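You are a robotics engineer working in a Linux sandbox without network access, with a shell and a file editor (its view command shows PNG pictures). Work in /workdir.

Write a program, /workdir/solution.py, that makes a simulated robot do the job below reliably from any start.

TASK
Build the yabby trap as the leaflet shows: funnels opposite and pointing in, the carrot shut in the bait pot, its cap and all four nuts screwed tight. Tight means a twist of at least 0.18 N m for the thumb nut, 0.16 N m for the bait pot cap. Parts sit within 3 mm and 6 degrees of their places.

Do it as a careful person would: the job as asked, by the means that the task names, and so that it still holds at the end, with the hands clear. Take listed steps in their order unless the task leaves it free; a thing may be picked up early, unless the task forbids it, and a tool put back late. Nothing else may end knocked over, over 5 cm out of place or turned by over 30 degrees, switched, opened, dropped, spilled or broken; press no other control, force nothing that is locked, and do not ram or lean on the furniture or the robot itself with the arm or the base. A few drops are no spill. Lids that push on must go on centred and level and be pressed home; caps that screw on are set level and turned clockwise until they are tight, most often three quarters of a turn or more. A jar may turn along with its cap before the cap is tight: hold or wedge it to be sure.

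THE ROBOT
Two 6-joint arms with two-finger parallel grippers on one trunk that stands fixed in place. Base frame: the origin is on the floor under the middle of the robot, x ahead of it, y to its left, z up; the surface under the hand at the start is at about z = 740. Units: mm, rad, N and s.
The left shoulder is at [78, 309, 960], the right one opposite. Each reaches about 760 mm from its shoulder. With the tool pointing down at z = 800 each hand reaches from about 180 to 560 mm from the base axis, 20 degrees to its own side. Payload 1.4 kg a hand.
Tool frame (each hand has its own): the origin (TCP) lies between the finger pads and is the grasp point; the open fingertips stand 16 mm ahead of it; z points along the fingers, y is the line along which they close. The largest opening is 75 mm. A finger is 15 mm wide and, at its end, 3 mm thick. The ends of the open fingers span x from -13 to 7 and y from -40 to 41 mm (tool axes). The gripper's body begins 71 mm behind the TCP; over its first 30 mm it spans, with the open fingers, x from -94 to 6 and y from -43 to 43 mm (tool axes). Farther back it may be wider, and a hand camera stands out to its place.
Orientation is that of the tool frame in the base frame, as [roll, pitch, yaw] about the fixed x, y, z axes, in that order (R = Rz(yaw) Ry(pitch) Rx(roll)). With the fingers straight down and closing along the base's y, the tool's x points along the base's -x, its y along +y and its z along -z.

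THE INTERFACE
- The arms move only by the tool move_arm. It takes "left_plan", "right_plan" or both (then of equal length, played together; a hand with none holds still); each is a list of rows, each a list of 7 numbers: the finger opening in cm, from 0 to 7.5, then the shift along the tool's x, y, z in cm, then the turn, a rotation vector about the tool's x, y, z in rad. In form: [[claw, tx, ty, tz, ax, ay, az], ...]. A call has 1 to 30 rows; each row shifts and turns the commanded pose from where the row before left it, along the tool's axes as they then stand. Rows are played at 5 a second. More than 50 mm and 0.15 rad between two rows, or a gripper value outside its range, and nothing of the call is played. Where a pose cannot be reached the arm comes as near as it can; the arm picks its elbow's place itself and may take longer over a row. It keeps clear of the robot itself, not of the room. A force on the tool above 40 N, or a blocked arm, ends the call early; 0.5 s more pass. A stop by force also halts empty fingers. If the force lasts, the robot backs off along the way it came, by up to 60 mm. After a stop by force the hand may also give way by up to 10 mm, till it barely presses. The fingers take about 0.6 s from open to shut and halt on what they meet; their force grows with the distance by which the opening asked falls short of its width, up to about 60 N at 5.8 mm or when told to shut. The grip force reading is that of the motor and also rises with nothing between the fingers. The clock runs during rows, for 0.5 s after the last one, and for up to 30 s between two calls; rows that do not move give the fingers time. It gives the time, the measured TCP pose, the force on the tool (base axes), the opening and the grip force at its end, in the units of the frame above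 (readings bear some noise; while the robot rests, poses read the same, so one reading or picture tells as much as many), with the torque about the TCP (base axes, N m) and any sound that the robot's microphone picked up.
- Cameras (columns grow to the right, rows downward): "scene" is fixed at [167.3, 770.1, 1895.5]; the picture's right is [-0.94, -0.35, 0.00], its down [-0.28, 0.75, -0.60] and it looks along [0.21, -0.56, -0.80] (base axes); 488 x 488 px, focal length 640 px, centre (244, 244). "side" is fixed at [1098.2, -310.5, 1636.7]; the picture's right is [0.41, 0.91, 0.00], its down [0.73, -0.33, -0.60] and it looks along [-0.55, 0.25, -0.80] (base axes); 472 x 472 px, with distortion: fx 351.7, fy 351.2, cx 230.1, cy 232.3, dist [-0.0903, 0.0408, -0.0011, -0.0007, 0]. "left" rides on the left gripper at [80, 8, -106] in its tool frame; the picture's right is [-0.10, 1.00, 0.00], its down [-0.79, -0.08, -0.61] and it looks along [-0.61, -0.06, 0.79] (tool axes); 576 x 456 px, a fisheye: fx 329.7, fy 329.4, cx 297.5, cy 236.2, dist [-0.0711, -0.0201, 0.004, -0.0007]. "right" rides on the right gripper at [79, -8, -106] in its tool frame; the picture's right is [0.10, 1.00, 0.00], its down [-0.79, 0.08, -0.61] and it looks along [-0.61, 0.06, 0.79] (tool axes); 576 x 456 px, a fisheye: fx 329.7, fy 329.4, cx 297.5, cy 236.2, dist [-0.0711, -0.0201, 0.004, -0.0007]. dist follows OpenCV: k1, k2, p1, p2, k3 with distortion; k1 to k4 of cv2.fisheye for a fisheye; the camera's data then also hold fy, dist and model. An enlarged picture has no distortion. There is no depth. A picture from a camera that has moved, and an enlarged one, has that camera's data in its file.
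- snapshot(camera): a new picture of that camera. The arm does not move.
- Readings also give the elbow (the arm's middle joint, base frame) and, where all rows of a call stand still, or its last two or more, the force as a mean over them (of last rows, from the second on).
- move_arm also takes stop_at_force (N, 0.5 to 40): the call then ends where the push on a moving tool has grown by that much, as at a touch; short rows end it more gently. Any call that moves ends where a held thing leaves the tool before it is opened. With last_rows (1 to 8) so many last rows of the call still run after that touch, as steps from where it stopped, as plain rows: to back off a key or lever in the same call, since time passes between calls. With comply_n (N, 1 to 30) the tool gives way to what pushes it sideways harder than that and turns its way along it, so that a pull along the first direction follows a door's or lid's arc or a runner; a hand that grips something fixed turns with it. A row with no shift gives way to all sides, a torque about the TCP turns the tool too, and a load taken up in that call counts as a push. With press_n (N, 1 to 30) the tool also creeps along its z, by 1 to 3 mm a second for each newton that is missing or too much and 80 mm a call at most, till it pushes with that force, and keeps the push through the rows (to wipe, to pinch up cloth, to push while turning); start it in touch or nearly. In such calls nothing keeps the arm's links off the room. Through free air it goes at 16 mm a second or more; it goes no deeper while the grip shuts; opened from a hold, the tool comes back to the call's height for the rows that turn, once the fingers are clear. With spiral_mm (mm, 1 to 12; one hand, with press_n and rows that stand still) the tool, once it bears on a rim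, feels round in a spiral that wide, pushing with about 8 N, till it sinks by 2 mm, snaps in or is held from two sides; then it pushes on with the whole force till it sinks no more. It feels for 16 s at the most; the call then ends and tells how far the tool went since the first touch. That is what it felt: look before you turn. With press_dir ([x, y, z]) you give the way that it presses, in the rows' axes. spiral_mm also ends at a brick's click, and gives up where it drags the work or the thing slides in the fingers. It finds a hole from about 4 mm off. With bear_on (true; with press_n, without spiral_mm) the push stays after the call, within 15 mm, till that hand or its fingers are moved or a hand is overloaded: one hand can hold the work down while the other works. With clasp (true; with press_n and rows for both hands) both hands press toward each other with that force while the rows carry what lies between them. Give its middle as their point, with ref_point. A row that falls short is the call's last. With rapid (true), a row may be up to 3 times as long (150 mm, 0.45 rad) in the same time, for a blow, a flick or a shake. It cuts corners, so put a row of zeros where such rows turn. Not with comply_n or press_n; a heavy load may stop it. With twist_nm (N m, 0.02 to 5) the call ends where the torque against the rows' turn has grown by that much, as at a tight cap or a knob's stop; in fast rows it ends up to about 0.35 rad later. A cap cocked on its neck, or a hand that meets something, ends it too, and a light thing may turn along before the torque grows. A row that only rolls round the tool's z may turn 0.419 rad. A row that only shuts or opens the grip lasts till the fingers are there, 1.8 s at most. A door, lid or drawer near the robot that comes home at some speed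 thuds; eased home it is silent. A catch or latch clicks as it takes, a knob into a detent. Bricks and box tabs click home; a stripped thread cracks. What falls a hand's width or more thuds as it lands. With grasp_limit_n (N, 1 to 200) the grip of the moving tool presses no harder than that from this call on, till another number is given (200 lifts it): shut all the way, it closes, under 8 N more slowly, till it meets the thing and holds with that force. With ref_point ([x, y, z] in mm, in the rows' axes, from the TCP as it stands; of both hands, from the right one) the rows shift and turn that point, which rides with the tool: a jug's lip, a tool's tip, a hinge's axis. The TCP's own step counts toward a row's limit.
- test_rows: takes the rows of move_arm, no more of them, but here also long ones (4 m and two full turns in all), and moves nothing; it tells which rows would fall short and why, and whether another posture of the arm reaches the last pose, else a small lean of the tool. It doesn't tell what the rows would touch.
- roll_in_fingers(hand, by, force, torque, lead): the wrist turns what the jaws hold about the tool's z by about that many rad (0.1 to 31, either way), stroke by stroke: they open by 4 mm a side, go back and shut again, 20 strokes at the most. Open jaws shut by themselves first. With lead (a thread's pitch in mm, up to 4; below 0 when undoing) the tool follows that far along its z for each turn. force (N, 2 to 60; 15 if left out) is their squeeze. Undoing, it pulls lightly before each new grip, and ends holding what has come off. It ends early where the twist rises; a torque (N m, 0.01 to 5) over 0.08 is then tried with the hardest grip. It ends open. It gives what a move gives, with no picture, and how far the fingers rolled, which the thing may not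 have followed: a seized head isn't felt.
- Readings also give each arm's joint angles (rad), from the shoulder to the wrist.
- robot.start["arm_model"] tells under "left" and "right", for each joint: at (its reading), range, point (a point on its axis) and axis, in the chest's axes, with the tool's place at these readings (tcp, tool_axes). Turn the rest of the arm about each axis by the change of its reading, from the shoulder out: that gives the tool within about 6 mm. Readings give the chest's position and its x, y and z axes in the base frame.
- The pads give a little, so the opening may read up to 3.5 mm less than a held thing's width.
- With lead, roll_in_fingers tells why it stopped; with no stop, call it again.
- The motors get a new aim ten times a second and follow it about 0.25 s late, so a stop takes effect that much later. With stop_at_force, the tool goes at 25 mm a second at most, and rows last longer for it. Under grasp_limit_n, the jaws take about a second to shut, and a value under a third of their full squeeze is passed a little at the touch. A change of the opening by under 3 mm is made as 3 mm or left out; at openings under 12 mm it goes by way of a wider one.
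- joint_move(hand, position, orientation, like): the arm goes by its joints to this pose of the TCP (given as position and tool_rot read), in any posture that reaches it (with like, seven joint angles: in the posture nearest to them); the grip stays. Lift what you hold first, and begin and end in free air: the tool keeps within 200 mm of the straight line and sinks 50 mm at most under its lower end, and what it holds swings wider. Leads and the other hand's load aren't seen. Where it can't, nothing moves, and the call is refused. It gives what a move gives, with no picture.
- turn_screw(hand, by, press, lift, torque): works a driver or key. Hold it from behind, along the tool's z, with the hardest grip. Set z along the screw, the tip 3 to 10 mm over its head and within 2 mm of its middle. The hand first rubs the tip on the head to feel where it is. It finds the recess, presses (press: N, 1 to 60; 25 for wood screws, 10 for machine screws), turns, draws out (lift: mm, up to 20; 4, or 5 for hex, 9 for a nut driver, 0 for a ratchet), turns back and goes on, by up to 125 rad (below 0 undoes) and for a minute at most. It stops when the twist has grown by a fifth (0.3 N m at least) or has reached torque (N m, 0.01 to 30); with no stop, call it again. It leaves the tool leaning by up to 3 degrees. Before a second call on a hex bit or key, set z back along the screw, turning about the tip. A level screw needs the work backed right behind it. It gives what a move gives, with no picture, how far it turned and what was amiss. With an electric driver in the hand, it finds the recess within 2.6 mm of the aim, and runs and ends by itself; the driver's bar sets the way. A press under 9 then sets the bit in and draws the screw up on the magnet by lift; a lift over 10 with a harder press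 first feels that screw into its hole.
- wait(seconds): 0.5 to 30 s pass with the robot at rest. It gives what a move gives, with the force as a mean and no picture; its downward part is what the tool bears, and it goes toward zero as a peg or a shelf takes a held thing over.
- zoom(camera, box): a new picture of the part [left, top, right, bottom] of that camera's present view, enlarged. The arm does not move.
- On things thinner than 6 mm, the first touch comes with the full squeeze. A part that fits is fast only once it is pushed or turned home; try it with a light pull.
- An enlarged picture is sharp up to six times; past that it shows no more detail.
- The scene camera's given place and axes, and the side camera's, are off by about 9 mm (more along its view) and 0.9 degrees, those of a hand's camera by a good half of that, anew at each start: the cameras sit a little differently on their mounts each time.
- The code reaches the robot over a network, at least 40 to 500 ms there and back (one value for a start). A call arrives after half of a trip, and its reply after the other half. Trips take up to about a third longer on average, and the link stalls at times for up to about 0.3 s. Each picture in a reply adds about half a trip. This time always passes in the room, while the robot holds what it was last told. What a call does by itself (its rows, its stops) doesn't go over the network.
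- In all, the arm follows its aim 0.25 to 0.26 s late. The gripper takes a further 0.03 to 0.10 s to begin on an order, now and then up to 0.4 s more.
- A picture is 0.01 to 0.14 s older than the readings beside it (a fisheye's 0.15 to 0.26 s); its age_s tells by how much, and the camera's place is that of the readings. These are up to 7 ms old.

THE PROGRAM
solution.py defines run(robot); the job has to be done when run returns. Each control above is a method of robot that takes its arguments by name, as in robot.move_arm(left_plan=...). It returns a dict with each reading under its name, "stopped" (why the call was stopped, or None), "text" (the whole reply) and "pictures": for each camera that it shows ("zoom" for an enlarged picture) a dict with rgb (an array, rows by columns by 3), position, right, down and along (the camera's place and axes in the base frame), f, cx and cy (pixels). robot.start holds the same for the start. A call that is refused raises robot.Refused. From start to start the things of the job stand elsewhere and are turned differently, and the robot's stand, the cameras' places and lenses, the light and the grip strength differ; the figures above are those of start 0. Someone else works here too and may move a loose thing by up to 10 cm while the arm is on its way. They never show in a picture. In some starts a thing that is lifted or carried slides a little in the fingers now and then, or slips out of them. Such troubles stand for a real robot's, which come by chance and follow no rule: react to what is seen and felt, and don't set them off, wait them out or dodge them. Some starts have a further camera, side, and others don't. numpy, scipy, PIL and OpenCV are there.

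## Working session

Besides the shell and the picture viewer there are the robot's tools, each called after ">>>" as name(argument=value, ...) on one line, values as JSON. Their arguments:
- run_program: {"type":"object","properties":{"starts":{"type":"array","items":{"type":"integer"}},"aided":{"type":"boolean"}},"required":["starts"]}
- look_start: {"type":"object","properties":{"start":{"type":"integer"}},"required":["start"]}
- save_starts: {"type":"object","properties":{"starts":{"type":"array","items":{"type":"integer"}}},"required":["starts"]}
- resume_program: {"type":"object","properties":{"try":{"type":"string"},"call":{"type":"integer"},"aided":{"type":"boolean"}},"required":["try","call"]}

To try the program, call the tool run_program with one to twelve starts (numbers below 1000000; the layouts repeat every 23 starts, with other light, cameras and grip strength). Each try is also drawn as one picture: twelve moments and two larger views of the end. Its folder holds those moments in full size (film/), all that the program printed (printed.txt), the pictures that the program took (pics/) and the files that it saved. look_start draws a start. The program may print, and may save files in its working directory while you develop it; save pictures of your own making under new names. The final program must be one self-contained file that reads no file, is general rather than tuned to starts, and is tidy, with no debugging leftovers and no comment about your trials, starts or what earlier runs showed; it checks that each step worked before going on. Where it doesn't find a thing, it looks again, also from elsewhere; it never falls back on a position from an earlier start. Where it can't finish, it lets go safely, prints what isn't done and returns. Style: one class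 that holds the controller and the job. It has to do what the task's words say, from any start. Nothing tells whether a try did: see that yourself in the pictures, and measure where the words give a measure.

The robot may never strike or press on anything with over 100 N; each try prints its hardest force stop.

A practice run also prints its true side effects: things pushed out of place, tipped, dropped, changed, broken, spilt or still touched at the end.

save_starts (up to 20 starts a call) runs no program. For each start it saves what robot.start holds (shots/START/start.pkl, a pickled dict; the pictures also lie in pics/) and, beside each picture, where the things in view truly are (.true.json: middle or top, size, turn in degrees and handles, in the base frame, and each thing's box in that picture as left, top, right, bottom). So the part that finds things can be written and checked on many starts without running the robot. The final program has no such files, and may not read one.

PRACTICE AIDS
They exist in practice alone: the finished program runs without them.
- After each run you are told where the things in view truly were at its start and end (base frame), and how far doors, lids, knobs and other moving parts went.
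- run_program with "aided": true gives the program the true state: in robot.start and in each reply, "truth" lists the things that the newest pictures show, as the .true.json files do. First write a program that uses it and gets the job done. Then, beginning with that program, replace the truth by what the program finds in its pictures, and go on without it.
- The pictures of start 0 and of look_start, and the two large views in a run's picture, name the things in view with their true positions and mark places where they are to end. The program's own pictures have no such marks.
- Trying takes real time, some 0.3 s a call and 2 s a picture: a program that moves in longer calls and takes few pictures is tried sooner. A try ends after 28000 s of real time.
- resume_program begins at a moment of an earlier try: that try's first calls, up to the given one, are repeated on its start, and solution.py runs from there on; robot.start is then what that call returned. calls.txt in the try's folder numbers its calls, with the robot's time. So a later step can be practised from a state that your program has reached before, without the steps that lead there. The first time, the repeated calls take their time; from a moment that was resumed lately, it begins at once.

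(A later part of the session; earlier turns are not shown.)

```bash
cd /workdir; cat src/d_find.py
```

```text
    # -------------------------------------------------------------- finding the parts

    def missing(self, kind=None):
        return [part for part in self.parts if not part.known and kind in (None, part.kind)
                and part is not self.leaflet]

    def suppose(self, camera, part, x, y, yaw, tilt=0.0):
        """Believes a part to rest on the table or in the base, on the line of sight on which a camera has its mark."""
        sign, eye = MARKS[part.kind], self.pose(self.cameras[camera])[:3, 3]
        posture, sigmas = tilted(part.kind, tilt), np.add(sign.sigmas, [0, 0, 0.26 * bool(tilt), 0, 0, 0])
        if self.base.known and np.abs(carry(inverse(self.pose(self.base)), [(x, y, TABLE)])).max() < 127:
            posture, sigmas = shift(z=7) @ posture, sigmas + [0.08, 0.08, 0, 0, 0, 3]
        sight, point = np.array([x, y, TABLE + sign.height]) - eye, carry(posture, [(0, 0, sign.height)])[0]
        x, y, _ = eye + sight * (TABLE + point[2] - eye[2]) / sight[2]
        self.rebase(part, None, on_table(x, y, yaw) @ shift(-point[0]) @ posture, sigmas, inverse(posture))
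        pose = self.relation(self.cameras[camera], part)[0]
        across = np.linalg.svd([inverse(pose)[:3, 3] - [0, 0, sign.height]])[2][1:] @ adjoint(shift(z=-sign.height))[3:]
        self.learn(self.cameras[camera], part, pose, across.T @ across / sign.doubt ** 2)

    def is_new(self, picture, part, place):
        """Whether a part at a place would be in plain view, and not be one of those known."""
        camera, mark_point = picture["camera"], carry(place, [(0, 0, MARKS[part.kind].height)])
        eye = self.pose(self.cameras[camera])
        points = carry(inverse(eye), np.vstack([mark_point, carry(place, part.shape.edges[:, 0])]))
        scenery = self.scenery(camera, part, eye)
        shown = in_picture(picture, points) & ~hidden(points, scenery.solids, scenery.balls)
        return (shown[0] and shown.mean() > 0.6 and min(out_from(hand, place) for hand in SIDE) < 830 - 80 * (part.kind != "rim")
                and room_between(self.solids(), np.c_[mark_point, 0]) > (0 if part.strayed and part.kind in ROUND else 18))

    def confirm(self, camera, part, x, y, yaw):
        """Tests a guess in an enlarged picture; a part that fits is known from then on."""
        hint, trials = part.local, []
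        self.suppose(camera, part, x, y, yaw)
        picture = self.close_up(camera, self.outline(part), 3 * MARKS[part.kind].doubt + 8)
        postures = [(yaw + turn, 0.0) for turn in MARKS[part.kind].yaws]
        if part.strayed and part.kind in ROUND:
            postures += [(turn, PI / 2) for turn in ALL_ROUND[::2]]
        for posture in postures:
            self.suppose(camera, part, x, y, *posture)
            fit = self.match(picture, part)
            if fit is not None:
                trials.append((fit.match - 0.006 * fit.surprise ** 2 - 0.03 * posture[1], posture, fit))
        merit, posture, fit = max(trials, default=(0, 0, None), key=lambda trial: trial[:2])
        if merit < MARKS[part.kind].least:
            part.local = hint
            return False
        self.suppose(camera, part, x, y, *posture)
        self.learn(self.cameras[camera], part, fit.seen, fit.information)
        part.known = True
        return True

    def fill_rack(self):
        """Believes the walls to stand in the rack, the mesh walls first and the funnels facing away from them."""
        for wall, slot in zip([part for part in self.parts if "wall" in part.kind], RACK_SLOTS):
            self.rebase(wall, self.rack, slot, RACKED)
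            wall.known = True

    def orient_rack(self):
        """Turns the rack round if the pictures of the survey show the funnels on its other side."""
        rings = RACK_SLOTS[2:] @ shift(0, 10, WALL_HEIGHT / 2) @ spin(0, PI / 2)
        funnels, shown = carry(rings, np.c_[circle(29), np.zeros(24)]), np.zeros(2)
        for (picture, eye), way in itertools.product(self.views, (0, 1)):
            points = carry(inverse(eye) @ self.pose(self.rack) @ spin(2, way * PI), funnels)
            shown[way] += likeness(sample(picture, picture["rgb"], points), "orange")[in_picture(picture, points)].sum()
        if shown[1] > shown[0]:
            self.rebase(self.rack, None, self.pose(self.rack) @ spin(2, PI), [1e-4, 1e-4, 0.01, 3, 3, 0.05])
            self.fill_rack()

    def find_leaflet(self):
        """Seeks the leaflet, which has to be kept clear of, behind the rack in the pictures of the survey."""
        leaflet, guess, best = self.leaflet, self.pose(self.rack) @ shift(265, -155), 0.62
        spread = np.diag(np.square([0.005, 0.005, 0.15, 70, 70, 5]))
        for picture, eye in self.views:
            if in_picture(picture, carry(inverse(eye) @ guess, leaflet.shape.edges[:, 0])).mean() > 0.7:
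                fit = fit_edges(picture, leaflet.shape, inverse(eye) @ guess, spread, OPEN_VIEW)
                if fit is not None and fit.match > best:
                    leaflet.local, leaflet.known, best = eye @ fit.pose, True, fit.match

    def look(self, camera):
        """Takes a picture, gets the camera's bearings from the base, and tries what may be a missing part."""
        picture = self.picture(camera)
        if self.base.known:
            self.measure(picture, self.base, 0.55)
        for kind in MARKS:
            eye, rates = self.relation(None, self.cameras[camera])
            sure = np.trace(rates[:3] @ self.covariance @ rates[:3].T) < 0.016 ** 2
            if not self.missing(kind) or not (sure or kind == "base"):
                continue
            failures, strayed = 0, self.missing(kind)[0].strayed
            alike = [(self.pose(part) @ part.shape.solids[0][0], part.shape.solids[0][1]) for part in self.parts
                     if part.known and part.kind in (*ROUND, "base") and kind in ROUND]
            for guess in guesses(picture, eye, kind, alike, 0.65 if strayed else 0.35):
                if self.missing(kind) and failures < 4 and self.is_new(picture, self.missing(kind)[0], on_table(*guess)):
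                    failures += not self.confirm(camera, self.missing(kind)[0], *guess)
            if kind == "rack" and self.rack.known:
                self.fill_rack()
        if sure and self.table_depth is None:
            self.views.append((dict(picture, features={}), eye))

    def look_out(self, hand, bearing, pitch):
        """Looks over the table from high up, at a bearing from the shoulder that counts outward."""
        side = SIDE[hand]
        pose = shift(60, 300 * side) @ spin(2, bearing * side) @ shift(130 + 280 * pitch, 0, 990 + 200 * pitch)
        if self.arms[hand].load is None:
            self.arms[hand].claw = 75.0
            if self.travel(hand, pose @ spin(1, -pitch) @ DOWN):
                self.look(hand)

    def look_from_outside(self):
        for camera in sorted(set(self.cameras) - set(SIDE)):
            self.look(camera)

    def search(self, kind=None):
        """Looks, from one place after another, until no part (of a kind) is missing."""
        for camera in sorted(self.cameras, key=lambda camera: camera in SIDE):
            if self.missing(kind):
                self.look(camera)
        for round_ in range(16):
            if not self.missing(kind):
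                return
            hint = self.missing(kind)[0].local
            hands = sorted((hand for hand in SIDE if self.arms[hand].load is None), key=lambda hand: out_from(hand, hint))
            if round_ % 4 == 3 or not hands:
                self.look_from_outside()
            elif round_ % 4 < 2 and hint[2, 3]:
                hand = hands[0] if round_ < 8 else hands[-1]
                tools = self.viewpoints(hand, hint[:3, 3], (270, 420))[0]
                self.arms[hand].claw = 75.0
                if any(self.travel(hand, tool) for tool in tools[:4]):
                    self.look(hand)
            else:
                for hand in hands:
                    self.look_out(hand, self.random.uniform(-0.8, 1.2), self.random.uniform(0.2, 0.6))
        if self.missing(kind):
            raise Setback(f"the {self.missing(kind)[0].kind} is nowhere to be seen")

    def recheck(self):
        """Finds the loose parts again that the fixed cameras show to have gone, and rights those that have toppled."""
        pictures = [self.picture(camera) for camera in sorted(set(self.cameras) - set(SIDE))]
        for part in self.parts:
            if part.known and part.parent is None and part.kind in HOLDS:
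                fits = [(self.match(picture, part), picture["camera"]) for picture in pictures]
                fits = [(fit.match, camera) for fit, camera in fits if fit is not None]
                if fits and max(fits)[0] < 0.5 and not any(self.see(camera, part) for _, camera in fits):
                    print(f"Setback: {self.lose(part, 'has been moved')}.")
        self.search()
        for part in self.parts * 2:
            if part.kind in TOPPLING and part.parent is None and self.pose(part)[2, 2] < 0.7:
                self.turn_over(part)

    def calibrate(self, hand):
        """Looks at the base from postures that differ widely, to learn the errors of an arm."""
        joints = self.viewpoints(hand, carry(self.pose(self.base), [(0, 0, 40)])[0], (250, 450))[1]
        visited = [self.true_joints(hand)]
        for _ in range(2 if len(joints) else 0):
            visited.append(joints[np.argmax(length(joints[:, None] - visited).min(1))])
            if self.travel(hand, self.stand(hand) @ links(hand, visited[-1])[6] @ self.arms[hand].tool.local):
                self.look(hand)

    def survey(self):
        """Finds the parts and the table's edge, and calibrates the arms and cameras on the way."""
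        for hand, arm in self.arms.items():
            self.measure(dict(self.lenses[hand], camera=hand), arm.tool)
            self.look_out(hand, 0.0, 0.4)
            self.look_out(hand, 0.7, 0.4)
        self.look_from_outside()
        self.search("base")
        for hand in SIDE:
            self.look_out(hand, -0.7, 0.25)
            self.calibrate(hand)
            self.look_out(hand, 0.3, 0.3)
        self.search()
        self.orient_rack()
        self.find_leaflet()
        things = np.vstack([self.outline(part) for part in self.parts if part is not self.leaflet])
        self.table_depth, self.views = table_depth(self.views, things), []
```

```bash
cd /workdir; cat src/e_handle.py
```

```text
    # -------------------------------------------------------------- taking and leaving parts

    def rest(self, hand):
        return self.travel(hand, shift(255, 390 * SIDE[hand], 1010) @ spin(1, -0.15) @ DOWN)

    def make_way(self, hand, tools):
        """Sends the other arm to rest if it stands near the hand's coming poses."""
        other = OTHER[hand]
        coming = self.balls(hand, self.reach(hand, np.array(tools))[0], rough_hand_balls(hand, 75))
        standing = self.balls(other, self.true_joints(other), rough_hand_balls(other, 75))
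        if self.arms[other].load is None and room_to_balls(standing, coming).min() < 50:
            self.rest(other)

    def go(self, hand, goal, *then):
        """Travels to a pose, with the other arm out of the way."""
        self.make_way(hand, [goal, *then])
        if not (self.travel(hand, goal) or self.rest(OTHER[hand]) and self.travel(hand, goal)):
            raise Setback(f"the {hand} arm found no way")

    def ease(self, hand, tools):
        """How comfortable the worst of a series of tool poses (first axis) is; negative if out of reach."""
        return np.minimum(self.reach(hand, tools)[1].min(0), 0.45)

    @staticmethod
    def stages(hold, tool):
        """The tool's poses for taking a part: near it, nearer, on it and lifted."""
        return np.array([tool @ shift(z=-BACK_OFF), tool @ shift(z=-BACK_OFF / 2), tool, shift(z=hold.lift) @ tool])

    def choose_grasp(self, part, hold, goals, rise, costs=0.0, hands=SIDE):
        """The best hand, grasp and goal for taking a part to one of some goals, or None."""
        taking = self.stages(hold, self.pose(part) @ hold.grasps)
        placing = np.array([goals, shift(z=rise) @ goals])[:, :, None] @ hold.grasps
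        choices = []
        for hand in hands:
            (at_part, part_ease), (at_goal, goal_ease) = self.reach(hand, taking), self.reach(hand, placing)
            part_ease, goal_ease = part_ease.min(0).clip(0, 0.45), goal_ease.min(0).clip(0, 0.45)
            cost = (hold.costs + np.reshape(costs, (-1, 1)) + 0.05 / (part_ease + 0.03) + 0.1 / (goal_ease + 0.03)
                    + strain(at_part).max(0) + strain(at_goal).max(0))
            good = (part_ease > 0.02) & (goal_ease > 0.06) & (cost.argsort(0).argsort(0) < 4)
            room, found = self.room_check(hand, [part], hold.opening, grasping=True), 0
            for goal, grasp in np.argwhere(good)[np.argsort(cost[good])]:
                rooms = room(np.vstack([at_part[:, grasp], at_goal[:, goal, grasp]]))
                if rooms.min() > 1:
                    choices.append(SimpleNamespace(hand=hand, hold=hold, grasp=hold.grasps[grasp], goal=goals[goal],
                                                   cost=cost[goal, grasp] + 3 / rooms[:4].min() + 3 / rooms[4:].min()))
                    found += 1
                if found == 24:
                    break
        return min(choices, default=None, key=lambda choice: choice.cost)

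    def settle(self, hand, goal, within=1.2, tries=2):
        """Slides to a pose until the pads stand there."""
        for _ in range(tries):
            self.slide(hand, goal)
            if length(carry(self.tool(hand), PAD) - carry(goal, PAD))[0] < within:
                break

    def see(self, hand, part):
        """Measures a part in a close picture of it."""
        return self.track(self.close_up(hand, self.outline(part)), part, STRAY)

    def view(self, hand, bodies, target, distances, keep_clear=()):
        """Takes a hand's camera to where it learns most about bodies, clear of some poses of the other hand."""
        other = OTHER[hand]
        tools, joints = self.viewpoints(hand, target, distances)
        for tool in keep_clear:
            coming = self.balls(other, self.reach(other, tool)[0], rough_hand_balls(other, 40))
            good = room_to_balls(coming, self.balls(hand, joints, rough_hand_balls(hand, 75))) > 25
            tools, joints = tools[good], joints[good]
        few = self.random.permutation(len(tools))[:45]
        merit = [sum(self.insight(hand, tools[k], body) for body in bodies)
                 - length((joints[k] - self.true_joints(hand)) * LEVERS) / 400 for k in few]
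        self.arms[hand].claw = 75.0
        return any(self.travel(hand, tools[k]) for k in few[np.argsort(merit)[::-1][:4]])

    def take(self, part, choice):
        """Closes a hand on a part, after a look from near it and another from between the fingers."""
        hand, hold, grasp = choice.hand, choice.hold, choice.grasp
        arm = self.arms[hand]
        arm.claw, arm.hold = hold.opening, hold
        self.go(hand, *self.stages(hold, self.pose(part) @ grasp))
        for _ in range(3):
            if not self.see(hand, part):
                raise self.lose(part, "is not where it was")
            off = twist(inverse(self.tool(hand)) @ self.pose(part) @ grasp)
            if length(off[3:] / [3, 2, 3]) < 1:
                break
            self.settle(hand, self.pose(part) @ grasp, 2)
        self.grip(hand, 0.0, grasp_limit_n=hold.squeeze)
        if abs(arm.gap - hold.width) > min(4, 0.6 * hold.width):
            raise self.lose(part, "was missed by the fingers")
        off = twist(inverse(self.tool(hand)) @ self.pose(part) @ grasp) * [0, 1, 0, 1, 0, 1]
        local = motion(off) @ inverse(grasp)
        self.rebase(part, arm.tool, local, [0.012, 0.025, 0.012, 1.2, 0.5, 1.2], inverse(local) @ shift(*PAD[0]))
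        arm.load = part

    def pick(self, part, choice):
        self.take(part, choice)
        self.slide(choice.hand, shift(z=choice.hold.lift) @ self.tool(choice.hand))

    def holder(self, part):
        return next((hand for hand, arm in self.arms.items() if arm.load is part), None)

    def holding_at(self, hand, pose):
        """The tool's pose that puts its load at a pose."""
        return pose @ inverse(self.arms[hand].load.local)

    def release(self, hand):
        """Stops pressing, opens the fingers and backs off."""
        arm = self.arms[hand]
        self.slide(hand, self.tool(hand), free=False, rest=0)
        arm.load = None
        self.grip(hand, arm.hold.opening, grasp_limit_n=200)
        arm.claw = min(arm.claw, arm.gap + 1)
        self.slide(hand, self.tool(hand) @ shift(z=-BACK_OFF), step=18, rest=0)

    def leave_on_table(self, hand, doubt):
        """Lets go of a load that touches the table, and measures it where it comes to rest."""
        part = self.arms[hand].load
        pose, turn = self.pose(part), 1e-4 if part.kind in ROUND else doubt / 100
        posture, yaw = np.eye(4), heading(pose)
        if pose[2, 2] < 0.5:
            posture, yaw, turn = tilted(part.kind, PI / 2), math.atan2(pose[1, 2], pose[0, 2]), 0.1
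        place = on_table(*(pose @ inverse(posture))[:2, 3], yaw)
        self.rebase(part, None, place @ posture, [1e-4, 1e-4, turn, doubt, doubt, 0.05], inverse(posture))
        self.release(hand)
        if not self.see(hand, part):
            raise self.lose(part, "is not where it was left")

    def put_down(self, hand, spot):
        """Sets the load gently on a spot of the table."""
        part = self.arms[hand].load
        self.go(hand, self.holding_at(hand, shift(z=self.arms[hand].hold.lift) @ spot), self.holding_at(hand, spot))
        self.track(self.picture(hand), part, SLIDE, inverse(part.local) @ shift(*PAD[0]))
        self.slide(hand, self.holding_at(hand, shift(z=4) @ spot), step=8)
        path = self.reach(hand, self.holding_at(hand, shift(z=[2, 0]) @ spot))[0]
        self.follow(hand, path, free=False, push=self.giving(hand, path, (0, 0, -1 - part.shape.weight), PAD[0]))
        self.leave_on_table(hand, 3)

    def free_spots(self, part, keep_clear):
        """Good spots for a part on the table, off the poses that the base or the rim will pass, and their costs."""
        pose, balls = self.pose(part), part.shape.balls[::len(part.shape.balls) // 120 + 1]
        spots = on_table(*np.mgrid[0:700:20, -660:661:20].reshape(2, -1), heading(pose))
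        spots = spots[self.table_depth[cell_of(carry(spots, balls[:, :3]))].min(1) > (0 if part.kind == "rim" else 45)]
        out = np.min([out_from(hand, spots) for hand in SIDE], 0)
        balls = carry_balls(spots, balls)
        room = room_between(self.solids([part]) + [(way @ SQUARE[0], SQUARE[1]) for way in keep_clear], balls, 90.0)
        costs = (length(spots[:, :2, 3] - pose[:2, 3]) / 300 + np.maximum(np.abs(out - 310) - 70, 0) / 80
                 + ((90 - room) / 45) ** 2)
        best = [k for k in np.argsort(costs) if room[k] > (20 if part.kind == "rim" else 40)][:60:3]
        return spots[best], costs[best]

    def put_away(self, hand):
        """Sets the load down on a free spot that suits the way it is held."""
        spots, costs = self.free_spots(self.arms[hand].load, self.pose(self.base)[None])
        spots = spots[:, None] @ spin(2, ALL_ROUND)
        joints, margin = self.reach(hand, self.holding_at(hand, spots))
        room = self.room_check(hand, grasping=True)(joints)
        costs = costs[:, None] + 0.3 / margin.clip(0.001, 0.45) + 20 / room.clip(0.1, 30)
        self.put_down(hand, spots[np.unravel_index(costs.argmin(), costs.shape)])

    def set_aside(self, part, keep_clear):
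        """Moves a part to a free spot within easy reach; tells whether there is a way to do so."""
        spots, costs = self.free_spots(part, keep_clear)
        yaws = np.arange(-2, 3) * (0.15 if part.kind == "rim" else 0.4)
        goals = (spots[:, None] @ spin(2, yaws)).reshape(-1, 4, 4)
        hold = HOLDS[part.kind]
        choice = self.choose_grasp(part, hold, goals, hold.lift, np.repeat(costs, len(yaws))) if len(goals) else None
        if choice is not None:
            self.pick(part, choice)
            self.put_down(choice.hand, choice.goal)
        return choice is not None

    def turn_over(self, part):
        """Sets a lying part upright or, as the hand cannot tilt farther, one that is upside down on its edge."""
        pose, hold = self.pose(part), RIGHTING[part.kind]
        upside_down = pose[2, 2] < -0.7
        tilts = PI / 2 + np.array([0, 0.1, 0.2]) if upside_down else np.array(TOPPLING[part.kind][2])
        spots, costs = (found[:8] for found in self.free_spots(part, self.pose(self.base)[None]))
        goals = (spots[:, None, None] @ spin(2, ALL_ROUND[::2, None]) @ [tilted(part.kind, tilt) for tilt in tilts])
        costs = np.broadcast_to(costs[:, None, None] + 3 * (tilts - tilts[0]), goals.shape[:3])
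        choices = []
        for turn in ALL_ROUND[::2] if upside_down else [0.0]:
            part.local = pose @ spin(2, turn)
            choices.append((self.choose_grasp(part, hold, goals.reshape(-1, 4, 4), hold.lift, costs.ravel()), turn))
        choice, turn = min(choices, key=lambda pair: pair[0].cost if pair[0] else np.inf)
        part.local = pose @ spin(2, turn)
        if choice is None:
            raise Setback(f"the {part.kind} has toppled where it cannot be righted")
        self.pick(part, choice)
        self.put_down(choice.hand, choice.goal)

    def plan_haul(self, part, goals, costs):
        """The best way for the base or the rim to one of some goals, and the parts that have to go first."""
        others = [other for other in self.parts if other.known and other is not part and other.parent is not self.base]
        balls = [carry_balls(self.pose(other), other.shape.balls[other.shape.balls[:, 2] < 25]) for other in others]
        start, best = self.pose(part), (np.inf, None, None)
        for k, bend in itertools.product(np.argsort(costs), (0.0, 0.25, 0.45)):
            if costs[k] > best[0]:
                break
            way = goals[k][:2, 3] - start[:2, 3]
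            corner = shift(*way * [bend, -bend]) @ between(start, goals[k], 2)[0]
            poses = np.vstack([[start], between(start, corner, 10), between(corner, goals[k], 10)])
            cost, blockers = costs[k] + bend, []
            for other, filling in zip(others, balls):
                room = room_between([SQUARE], carry_balls(inverse(poses), filling), 60.0)
                touched = room.min() < min(12, room[0] - 2) or room[-1] < 12
                if other.kind in HOLDS and other.parent is None and other is not self.base:
                    blocks = touched or other.kind != "rim" and room[-1] < 55
                    blockers += [other] * bool(blocks)
                    cost += blocks * (3 if other.kind == "rim" else 0.5)
                else:
                    cost += np.inf if touched else 3 / max(room[4:].min(), 3)
            if cost < best[0]:
                best = cost, poses, blockers
        if best[1] is None:
            raise Setback(f"there is no way to draw the {part.kind} nearer")
        return best[1:]

    def haul(self, part, hold, goals, costs):
        """Clears a way and draws the base or the rim over the table to one of some goals."""
        for _ in self.parts:
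            self.recheck()
            poses, blockers = self.plan_haul(part, goals, costs)
            if not any(self.set_aside(blocker, poses) for blocker in blockers):
                break
        choice = self.choose_grasp(part, hold, poses[-1:], 0)
        if blockers or choice is None:
            raise Setback(f"the {part.kind} cannot be drawn nearer")
        hand, friction = choice.hand, 2.0
        self.make_way(hand, poses @ choice.grasp)
        self.take(part, choice)
        for count, place in enumerate([*poses[2::2], poses[-1], poses[-1]]):
            if count in (3, 6, 8):
                self.track(self.picture(hand), part, (0.002, 0.002, 0.02, 0.7, 0.7, 0.3))
            goal = self.holding_at(hand, place)
            goal[2, 3] = self.tool(hand)[2, 3] + np.clip(goal[2, 3] - self.tool(hand)[2, 3], -3, 3)
            way = (goal - self.tool(hand))[:3, 3] * [1, 1, 0]
            if length(way) > 5:
                path = self.reach(hand, between(self.tool(hand), goal, 4))[0]
                way /= length(way)
                if self.follow(hand, path, rest=0, free=False, push=self.giving(hand, path, friction * way, PAD[0])):
                    break
                friction = np.clip(friction + 0.12 * (goal - self.tool(hand))[:3, 3] @ way, 0, 14)
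        self.leave_on_table(hand, 8)

    def choose_hand_over(self, part, goals, rise):
        """How to pick a wall so that the other hand, which gets it turned round, can take it to one of some goals."""
        give, take, choices = HOLDS["give wall"], HOLDS["take wall"], []
        for giver, way in itertools.product(SIDE, (0, 1)):
            at_part = self.ease(giver, self.stages(give, self.pose(part) @ give.grasps[way]))
            at_goal = self.ease(OTHER[giver], np.array([goals, shift(z=rise) @ goals]) @ take.grasps[1 - way])
            choices.append(SimpleNamespace(hand=giver, hold=give, grasp=give.grasps[way], goal=goals[at_goal.argmax()],
                                           cost=-min(at_part, at_goal.max())))
        return min((choice for choice in choices if choice.cost < -0.03), default=None, key=lambda choice: choice.cost)

    def hand_over(self, giver):
        """Passes a wall from hand to hand over the trap."""
        part, take, taker = self.arms[giver].load, HOLDS["take wall"], OTHER[giver]
        station = shift(200, 30 * SIDE[giver], TABLE + ROD_TOP + 25) @ spin(2, -1.31 * SIDE[giver])
        self.go(giver, station @ HOLDS["give wall"].grasps[0])
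        if self.view(taker, [part], self.outline(part).mean(0), (200, 300)):
            self.track(self.picture(taker), part, SLIDE, inverse(part.local) @ shift(*PAD[0]))
        far_end = int(inverse(part.local)[0, 3] < 0)
        self.take(part, SimpleNamespace(hand=taker, hold=take, grasp=take.grasps[far_end]))
        self.release(giver)
```

```bash
cd /workdir; cat src/f_fit.py src/g_job.py
```

```text
    # -------------------------------------------------------------- fitting parts

    def misses(self, part, goal):
        """How far the leading points of a part are from their places at a goal."""
        return carry(self.pose(part), part.shape.leading) - carry(goal, part.shape.leading)

    def seat_at(self, part, height):
        """The pose of a part over its seat, at a height above the table."""
        return self.pose(self.base) @ shift(z=height - part.seat[2, 3]) @ part.seat

    def light_push(self, hand, point):
        """The force that lets a point of the tool sink clearly when nothing bears it."""
        turning = self.giving(hand, self.arms[hand].joints, (0, 0, 1), point)
        return np.clip(11 / (turning ** 2 @ STIFFNESS), 2, 5)

    def wiggle(self, hand, goal, radius, swing=0.0, harder=0.0):
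        """Circles the load about a pose while pressing it straight down; gives its misses."""
        part, time = self.arms[hand].load, np.linspace(0, 1, 29)[1:] if radius else np.ones(1)
        size = np.minimum(1, np.minimum(4 * time, 3 * (1 - time)))
        across, along = size * np.cos(6 * PI * time), size * np.sin(6 * PI * time)
        sunk = min(self.misses(part, goal)[:, 2].mean(), 0)
        poses = shift(radius * across, radius * along, sunk) @ goal @ spin(2, swing * size * np.sin(10 * PI * time))
        path, point = self.reach(hand, self.holding_at(hand, poses))[0], part.local[:3, 3]
        forces = (self.light_push(hand, point) + harder) * np.c_[-along / 4, across / 4, -np.ones(len(time))]
        self.follow(hand, path, free=False, push=self.giving(hand, path, forces, point))
        return self.misses(part, goal)

    def tap_in(self, hand, goal):
        """Sets the load down again and again, each time where its way in most likely is; tells whether it sank in."""
        part, lead, tops = self.arms[hand].load, np.zeros(2), [-2.0]
        places = np.mgrid[-5:5.1:0.5, -5:5.1:0.5].reshape(2, -1).T
        chances = (1 + (length(places) / 3) ** 2) ** -2

        def catches(offsets):
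            return np.exp(-(length(offsets) / 1.3) ** 4)

        for tap in range(12):
            top, target = np.median(tops), places[(catches(places[:, None] - places) @ chances).argmax()]
            aim, lifted = shift(*target + lead) @ goal, shift(*self.misses(part, goal)[0, :2], top + 4) @ goal
            hop = np.vstack([[lifted], shift(z=top + np.array([4.5, 4.5, 2.5, 0.5, -1])) @ aim])
            self.follow(hand, self.reach(hand, self.holding_at(hand, hop))[0], rest=0, free=False)
            self.wiggle(hand, aim, 0)
            miss = self.misses(part, goal)[0]
            if top - 4 < miss[2] and (miss[2] < top - 0.7 or not tap):
                self.wiggle(hand, shift(*miss[:2]) @ goal, 2)
            depth = self.misses(part, goal)[0, 2]
            if depth < top - 3.5:
                return True
            tops.append(depth)
            lead = np.clip(lead + (target - miss[:2]) / 2, -3, 3)
            chances *= 1 - 0.9 * catches(places - miss[:2])
        return False

    def rock_in(self, hand, goal, witness):
        """Rocks a wide load on its seat until all its leading points sink in; the other hand's camera may check it."""
        part = self.arms[hand].load
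        self.slide(hand, self.holding_at(hand, shift(z=-2) @ goal), step=4, free=False)
        for radius in (0, 2, 3.5, 5):
            if self.wiggle(hand, goal, radius, 0.7 * radius / length(part.shape.leading).max())[:, 2].max() < -4.5:
                break
        self.aim_at(hand, goal, witness)
        miss = self.misses(part, self.seat_at(part, SEATS[part.kind].contact))
        return miss[:, 2].max() < -4.5 and length(miss[:, :2]).max() < 6

    def aim_at(self, hand, goal, cameras):
        """Measures the load and what is built round its goal; tells whether the load was seen."""
        part = self.arms[hand].load
        around = carry(goal, part.shape.leading)[:, None] + np.array(list(itertools.product((-20, 20), repeat=3)))
        seen = False
        for camera in cameras:
            picture = self.picture(camera)
            self.track(picture, self.base, NUDGE)
            if seen:
                self.measure(picture, part)
            else:
                seen = self.track(picture, part, SLIDE, inverse(part.local) @ shift(*PAD[0]))
            for points in around:
                picture = self.close_up(camera, points)
                self.measure(picture, self.base)
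                seen = self.measure(picture, part) or seen
        return seen

    def lower(self, hand, goal):
        """Lets a load that has found its way sink to its goal, in short steps so that it cannot bind hard."""
        part = self.arms[hand].load
        for _ in range(10):
            above = self.misses(part, goal)[:, 2].mean()
            step = shift(z=max(above - 25, 0)) @ goal
            path = self.reach(hand, self.holding_at(hand, between(shift(z=above) @ goal, step, 3)))[0]
            self.follow(hand, path, free=False, push=self.giving(hand, path, (0, 0, -1.5), part.local[:3, 3]))
            if above < 25:
                break
            if self.misses(part, step)[:, 2].mean() > 5:
                self.wiggle(hand, step, 1.5)

    def insert(self, hand):
        """Feels the load into its seat on the base."""
        part, cameras = self.arms[hand].load, [hand]
        contact, home = SEATS[part.kind].contact, part.seat[2, 3]
        wide = len(part.shape.leading) > 1
        above, *below = self.holding_at(hand, np.array([self.seat_at(part, z) for z in (contact + 25, contact, home)]))
        self.go(hand, above, *below)
        if wide and self.view(OTHER[hand], (part, self.base), self.seat_at(part, contact)[:3, 3], (200, 450), below):
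            cameras.insert(0, OTHER[hand])
        self.aim_at(hand, self.seat_at(part, contact + 12), cameras[:1])
        for _ in range(4):
            self.settle(hand, self.holding_at(hand, self.seat_at(part, contact + 11)), 3)
            self.aim_at(hand, self.seat_at(part, contact), cameras)
            goal = self.seat_at(part, contact)
            if part.kind == "cap":
                self.slide(hand, self.holding_at(hand, shift(z=-2) @ goal), step=4, free=False)
                self.wiggle(hand, goal, 1.5)
                return
            if self.rock_in(hand, goal, cameras[:-1]) if wide else self.tap_in(hand, goal):
                break
            lift = 12 - self.misses(part, goal)[:, 2].min()
            self.slide(hand, shift(z=lift) @ self.tool(hand), step=8, rest=0, free=False)
        else:
            raise Setback(f"the {part.kind} did not go in")
        if part.kind == "carrot":
            self.settle(hand, self.holding_at(hand, self.seat_at(part, home)), 3)
        else:
            self.press_home(hand)

    def press_home(self, hand):
        """Takes a load that has found its way down to its seat; a post has to be turned into its square socket."""
        part = self.arms[hand].load
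        goal, post = self.pose(self.base) @ part.seat, part.kind == "post"
        self.grip(hand, 0.0, grasp_limit_n=14)
        self.lower(hand, goal)
        for radius in (1.5, 3) if post else (0, 1.5, 3):
            if self.wiggle(hand, goal, radius, 0.02 * radius * post, 2.0)[:, 2].max() < 2:
                return

    def press_again(self, part):
        """Takes hold of a part that stands too high and works it home."""
        goal = self.pose(self.base) @ part.seat
        choice = self.choose_grasp(part, HOLDS[part.kind], goal[None], 0)
        if choice is not None:
            self.take(part, choice)
            self.slide(choice.hand, self.holding_at(choice.hand, shift(z=8 + self.misses(part, goal)[:, 2].max()) @ goal), step=4)
            self.aim_at(choice.hand, self.pose(part), [choice.hand])
            self.press_home(choice.hand)
            self.leave_in_seat(choice.hand)

    def leave_in_seat(self, hand):
        """Believes the load to sit in its seat; the cap stays in the fingers to be turned."""
        part = self.arms[hand].load
        turn = 0.03 if part.kind == "post" else 0.004
        self.rebase(part, self.base, part.seat, [0.004, 0.004, turn, 0.5, 0.5, 3])
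        self.loosen(self.base, NUDGE)
        if part.kind == "cap":
            self.arms[hand].load = None
        else:
            self.release(hand)

    def turn(self, hand, axis, grasp, yaws, sink=0.0, step=0.12, **options):
        """Turns the tool about an upright axis from one yaw to another while it sinks."""
        parts = np.linspace(0, 1, int(abs(yaws[1] - yaws[0]) / step) + 2)[1:]
        poses = axis @ shift(z=-sink * parts) @ spin(2, yaws[0] + (yaws[1] - yaws[0]) * parts) @ grasp
        return self.follow(hand, self.reach(hand, poses)[0], free=False, **options)

    def sweep(self, hand, axis, grasp):
        """The first and last yaw of the longest clockwise turn that a hand can make about an upright axis."""
        yaws = np.arange(PI, -3 * PI, -0.05)
        good = np.r_[False, self.reach(hand, axis @ spin(2, yaws) @ grasp)[1] > 0.12, False]
        runs = np.flatnonzero(np.diff(good)).reshape(-1, 2) - [0, 1]
        return max(yaws[runs], default=np.zeros(2), key=lambda ends: ends[0] - ends[1])

    def stands_twist(self, hand, torque):
        """Twists the gripped part clockwise by the wrist's spring; tells whether it stands a torque in N mm."""
        self.grip(hand, 0.0, grasp_limit_n=200)
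        for _ in range(7):
            before = self.tool(hand)
            joints, margin = self.reach(hand, before @ spin(2, torque / STIFFNESS[5] + 0.02))
            if margin < 0.02 or self.follow(hand, [joints], free=False):
                break
            if twist(inverse(before) @ self.tool(hand))[2] < 0.02:
                return True
        return False

    def screw(self, part, hand=None):
        """Turns a part on its thread, stroke by stroke, until it is tight; the hand that is named has it gripped."""
        thread, hold = THREADS[part.kind], HOLDS[part.kind]
        grasp, gripped = thread.grasp, hand is not None
        sweeps = {side: self.sweep(side, self.pose(part), grasp) for side in SIDE}
        hand = hand or max(SIDE, key=lambda side: np.ptp(sweeps[side]) - out_from(side, self.pose(part)) / 300)
        arm, (first, last) = self.arms[hand], sweeps[hand]
        if first - last < 1:
            raise Setback(f"the {part.kind} is out of reach for turning")
        if not gripped:
            arm.claw, arm.hold = hold.opening, hold
            self.go(hand, self.pose(part) @ shift(z=22) @ spin(2, first) @ grasp, self.pose(part) @ spin(2, last) @ grasp)
        for stroke in range(24):
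            if not gripped:
                self.get_in_step(hand)
                picture = self.picture(hand)
                self.track(picture, self.base, NUDGE)
                self.measure(picture, part)
                self.settle(hand, self.pose(part) @ spin(2, first) @ grasp, 2.5)
            self.grip(hand, 0.0, grasp_limit_n=25)
            if abs(arm.gap - hold.width) > 4:
                self.release(hand)
                self.height_over_seat(part)
                raise Setback(f"the fingers missed the {part.kind}")
            held, wrist = inverse(self.pose(part)) @ self.tool(hand), arm.joints[5]
            yaw = first + wrap(heading(held @ DOWN) - first)
            off = carry(inverse(grasp) @ spin(2, -yaw) @ held, PAD)[0] - PAD[0]
            stopped = self.turn(hand, self.pose(part), grasp @ shift(off[0], 0, off[2]), (yaw, last),
                                thread.pitch * (yaw - last) / 2 / PI + 1.5, twist_nm=0.2)
            tight = stopped and stroke > 0 and self.stands_twist(hand, thread.tight)
            part.local = part.local @ shift(z=-thread.pitch * abs(arm.joints[5] - wrist) / 2 / PI)
            self.loosen(part, [0, 0, 0, 0, 0, 0.3 * thread.pitch])
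            if tight:
                self.release(hand)
                return
            yaw = last + wrap(heading(inverse(self.pose(part)) @ self.tool(hand) @ DOWN) - last - 2) + 2
            self.grip(hand, hold.opening)
            self.turn(hand, self.pose(part) @ shift(z=3), grasp, (yaw, first), step=0.25, rapid=True)
            gripped = False
        raise Setback(f"the {part.kind} does not get tight")

    def height_over_seat(self, part):
        """Measures how far a part stands over its last place; one that is not seen there is lost."""
        middle = self.outline(part).mean(0)
        hands = sorted(SIDE, key=lambda hand: length(self.tool(hand)[:3, 3] - middle), reverse="wall" in part.kind)
        height = None
        for attempt, hand in enumerate(hands * 2):
            if attempt < 2 or self.view(hand, (part, self.base), middle, (170, 350)):
                picture = self.picture(hand)
                if self.track(picture, self.base, NUDGE) and self.track(picture, part, STRAY):
                    height = part.local[2, 3] - part.seat[2, 3] + SEATS[part.kind].sinks
                    if height < 2.5 or attempt > 1:
                        break
        if height is None:
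            raise self.lose(part, "is not seen in its seat")
        return height

    # -------------------------------------------------------------- the steps of the leaflet

    def site_costs(self, sites, spare):
        """How badly poses of the base suit the work; infinite where they leave less than some mm to spare."""
        corners, funnels = sites[:, None] @ CORNERS, SEATS["funnel wall"]
        walls = shift(z=funnels.rise) @ sites[:, None] @ funnels.places[:, 0]
        slack = np.min([UPRIGHT_REACH - np.min([out_from(hand, corners) for hand in SIDE], 0).max(1),
                        corners[..., 0, 3].min(1) - 178,
                        100 * self.reach("left", walls[:, :1] @ WALL_HOLD.grasps)[1].max(1) - 12,
                        100 * self.reach("right", walls[:, 1:] @ HOLDS["take wall"].grasps)[1].max(1) - 8], 0)
        overhang = np.maximum(-self.table_depth[cell_of(corners[..., :3, 3])].min(1), 0)
        return np.where((slack >= spare) & (overhang < 70 - spare), 12 / (slack.clip(0) + 2) + overhang / 25, np.inf)

    def place_base(self):
        """Draws the base to where an upright hand can turn every thread and the walls can be put in."""
        x, y, yaw = np.mgrid[300:331:5, -78:79:6, -0.2:0.21:0.04].reshape(3, -1)
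        sites = on_table(x, y, yaw)
        for spare in (0, 0, -3, -6):
            if np.isfinite(self.site_costs(self.pose(self.base)[None], spare)[0]):
                return
            costs = self.site_costs(sites, 6) + np.abs(yaw)
            self.haul(self.base, HOLDS["base"], sites[np.isfinite(costs)], costs[np.isfinite(costs)])
        raise Setback("the base does not stay where it is needed")

    def draw_rim_nearer(self, rim):
        pose = self.pose(rim)
        x, y = np.mgrid[-260:-39:20, -100:101:20].reshape(2, -1)
        goals = shift(x, y) @ pose
        out = np.min([out_from(hand, goals) for hand in SIDE], 0)
        costs = np.hypot(x, 2 * y) / 200 + np.maximum(out - 560, 0) / 25
        costs += np.maximum(-self.table_depth[cell_of((goals[:, None] @ CORNERS)[..., :3, 3])].min(1), 0) / 10
        self.haul(rim, HOLDS["wire"], goals, costs)

    def fetch(self, kind):
        """Picks a part of a kind and gives it a free seat, such that the others can follow."""
        seating = SEATS[kind]
        parts = [part for part in self.parts if part.kind == kind]
        places = [place for place in seating.places
                  if not any(part.done and length(part.seat[:3, 3] - place[0, :3, 3]) < 20 for part in parts)]
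        parts = [part for part in parts if not part.done]
        hold = HOLDS["upright cap" if kind == "cap" else kind]
        for _ in range(3):
            self.recheck()
            base = self.pose(self.base)
            choices = [[self.choose_grasp(part, hold, base @ place, seating.rise) for place in places] for part in parts]
            costs = np.array([[choice.cost if choice else 99 for choice in row] for row in choices])
            row, column = min(zip(*linear_sum_assignment(costs)), key=lambda pair: costs[pair])
            part, choice = parts[row], choices[row][column]
            if choice is None and "wall" in kind:
                choice = self.choose_hand_over(part, base @ places[column], seating.rise)
            if choice is not None:
                break
            if kind == "rim":
                self.draw_rim_nearer(part)
            elif "wall" in kind or not self.set_aside(part, base[None]):
                raise Setback(f"the {kind} is out of reach")
        else:
            raise Setback(f"the {kind} cannot be brought to its seat")
        self.pick(part, choice)
        part.seat = inverse(base) @ choice.goal
        if kind == "cap":
            grasp = THREADS[kind].grasp
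            part.seat = part.seat @ spin(2, self.sweep(choice.hand, choice.goal, grasp)[0]) @ grasp @ inverse(choice.grasp)
        return part

    def mount(self, kind):
        """Brings one more part of a kind home, or goes on with one that is under way."""
        under_way = [part for part in self.parts if part.kind == kind and part.seat is not None and not part.done]
        part = under_way[0] if under_way else self.fetch(kind)
        hand = self.holder(part)
        if hand and self.arms[hand].hold is HOLDS["give wall"]:
            self.hand_over(hand)
            hand = OTHER[hand]
        if hand:
            self.insert(hand)
            self.leave_in_seat(hand)
        elif kind not in THREADS:
            self.press_again(part)
        if kind in THREADS:
            self.screw(part, hand if kind == "cap" else None)
        if kind != "carrot":
            height = self.height_over_seat(part)
            if height > 3.5:
                raise Setback(f"the {kind} stands {height:.0f} mm too high")
            self.base.shape = joined(self.base.shape, part.shape, shift(z=-SEATS[kind].sinks) @ part.seat)
        part.done = True

    def recover(self):
        """After a setback, frees the hands and looks for what is lost."""
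        for hand, arm in self.arms.items():
            if arm.load is None:
                if arm.claw == 0:
                    self.grip(hand, arm.hold.opening, grasp_limit_n=200)
                away = self.tool(hand) @ shift(z=-BACK_OFF)
                if self.room_check(hand)(self.true_joints(hand)) < 20 and self.reach(hand, away)[1] > 0:
                    self.slide(hand, away)
            elif arm.load.seat is not None and length(self.misses(arm.load, self.seat_at(arm.load, 0))[:, :2]).max() < 40:
                clear = self.seat_at(arm.load, SEATS[arm.load.kind].contact + 25)
                self.grip(hand, 0.0, grasp_limit_n=arm.hold.squeeze)
                self.slide(hand, shift(z=max(-self.misses(arm.load, clear)[:, 2].mean(), 0)) @ self.tool(hand))
        self.search()
        for hand, arm in self.arms.items():
            if arm.load is not None and arm.load.seat is None:
                self.put_away(hand)

    def persist(self, step, *arguments):
        """Takes a step, and takes it again after setbacks."""
        for attempt in range(8):
            try:
                if attempt:
                    self.recover()
                return step(*arguments)
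            except Setback as setback:
                last = setback
                print(f"Setback: {setback}.")
        raise last

    def withdraw(self):
        """Leaves what the hands hold on the table and takes them out of the way."""
        for hand, arm in self.arms.items():
            try:
                if arm.load is not None:
                    self.put_away(hand)
                self.rest(hand)
            except Setback as setback:
                print(f"The {hand} hand is not clear: {setback}.")

    def build(self):
        try:
            self.persist(self.survey)
            self.persist(self.place_base)
            for kind in SEATS:
                while any(part.kind == kind and not part.done for part in self.parts):
                    self.persist(self.mount, kind)
            print("The trap is built.")
        except Setback as setback:
            left = [part.kind for part in self.parts if part.kind in SEATS and not part.done]
            print(f"Stopped because {setback}. Not done: {', '.join(left)}.")
        self.withdraw()


def run(robot):
    TrapBuilder(robot).build()
```

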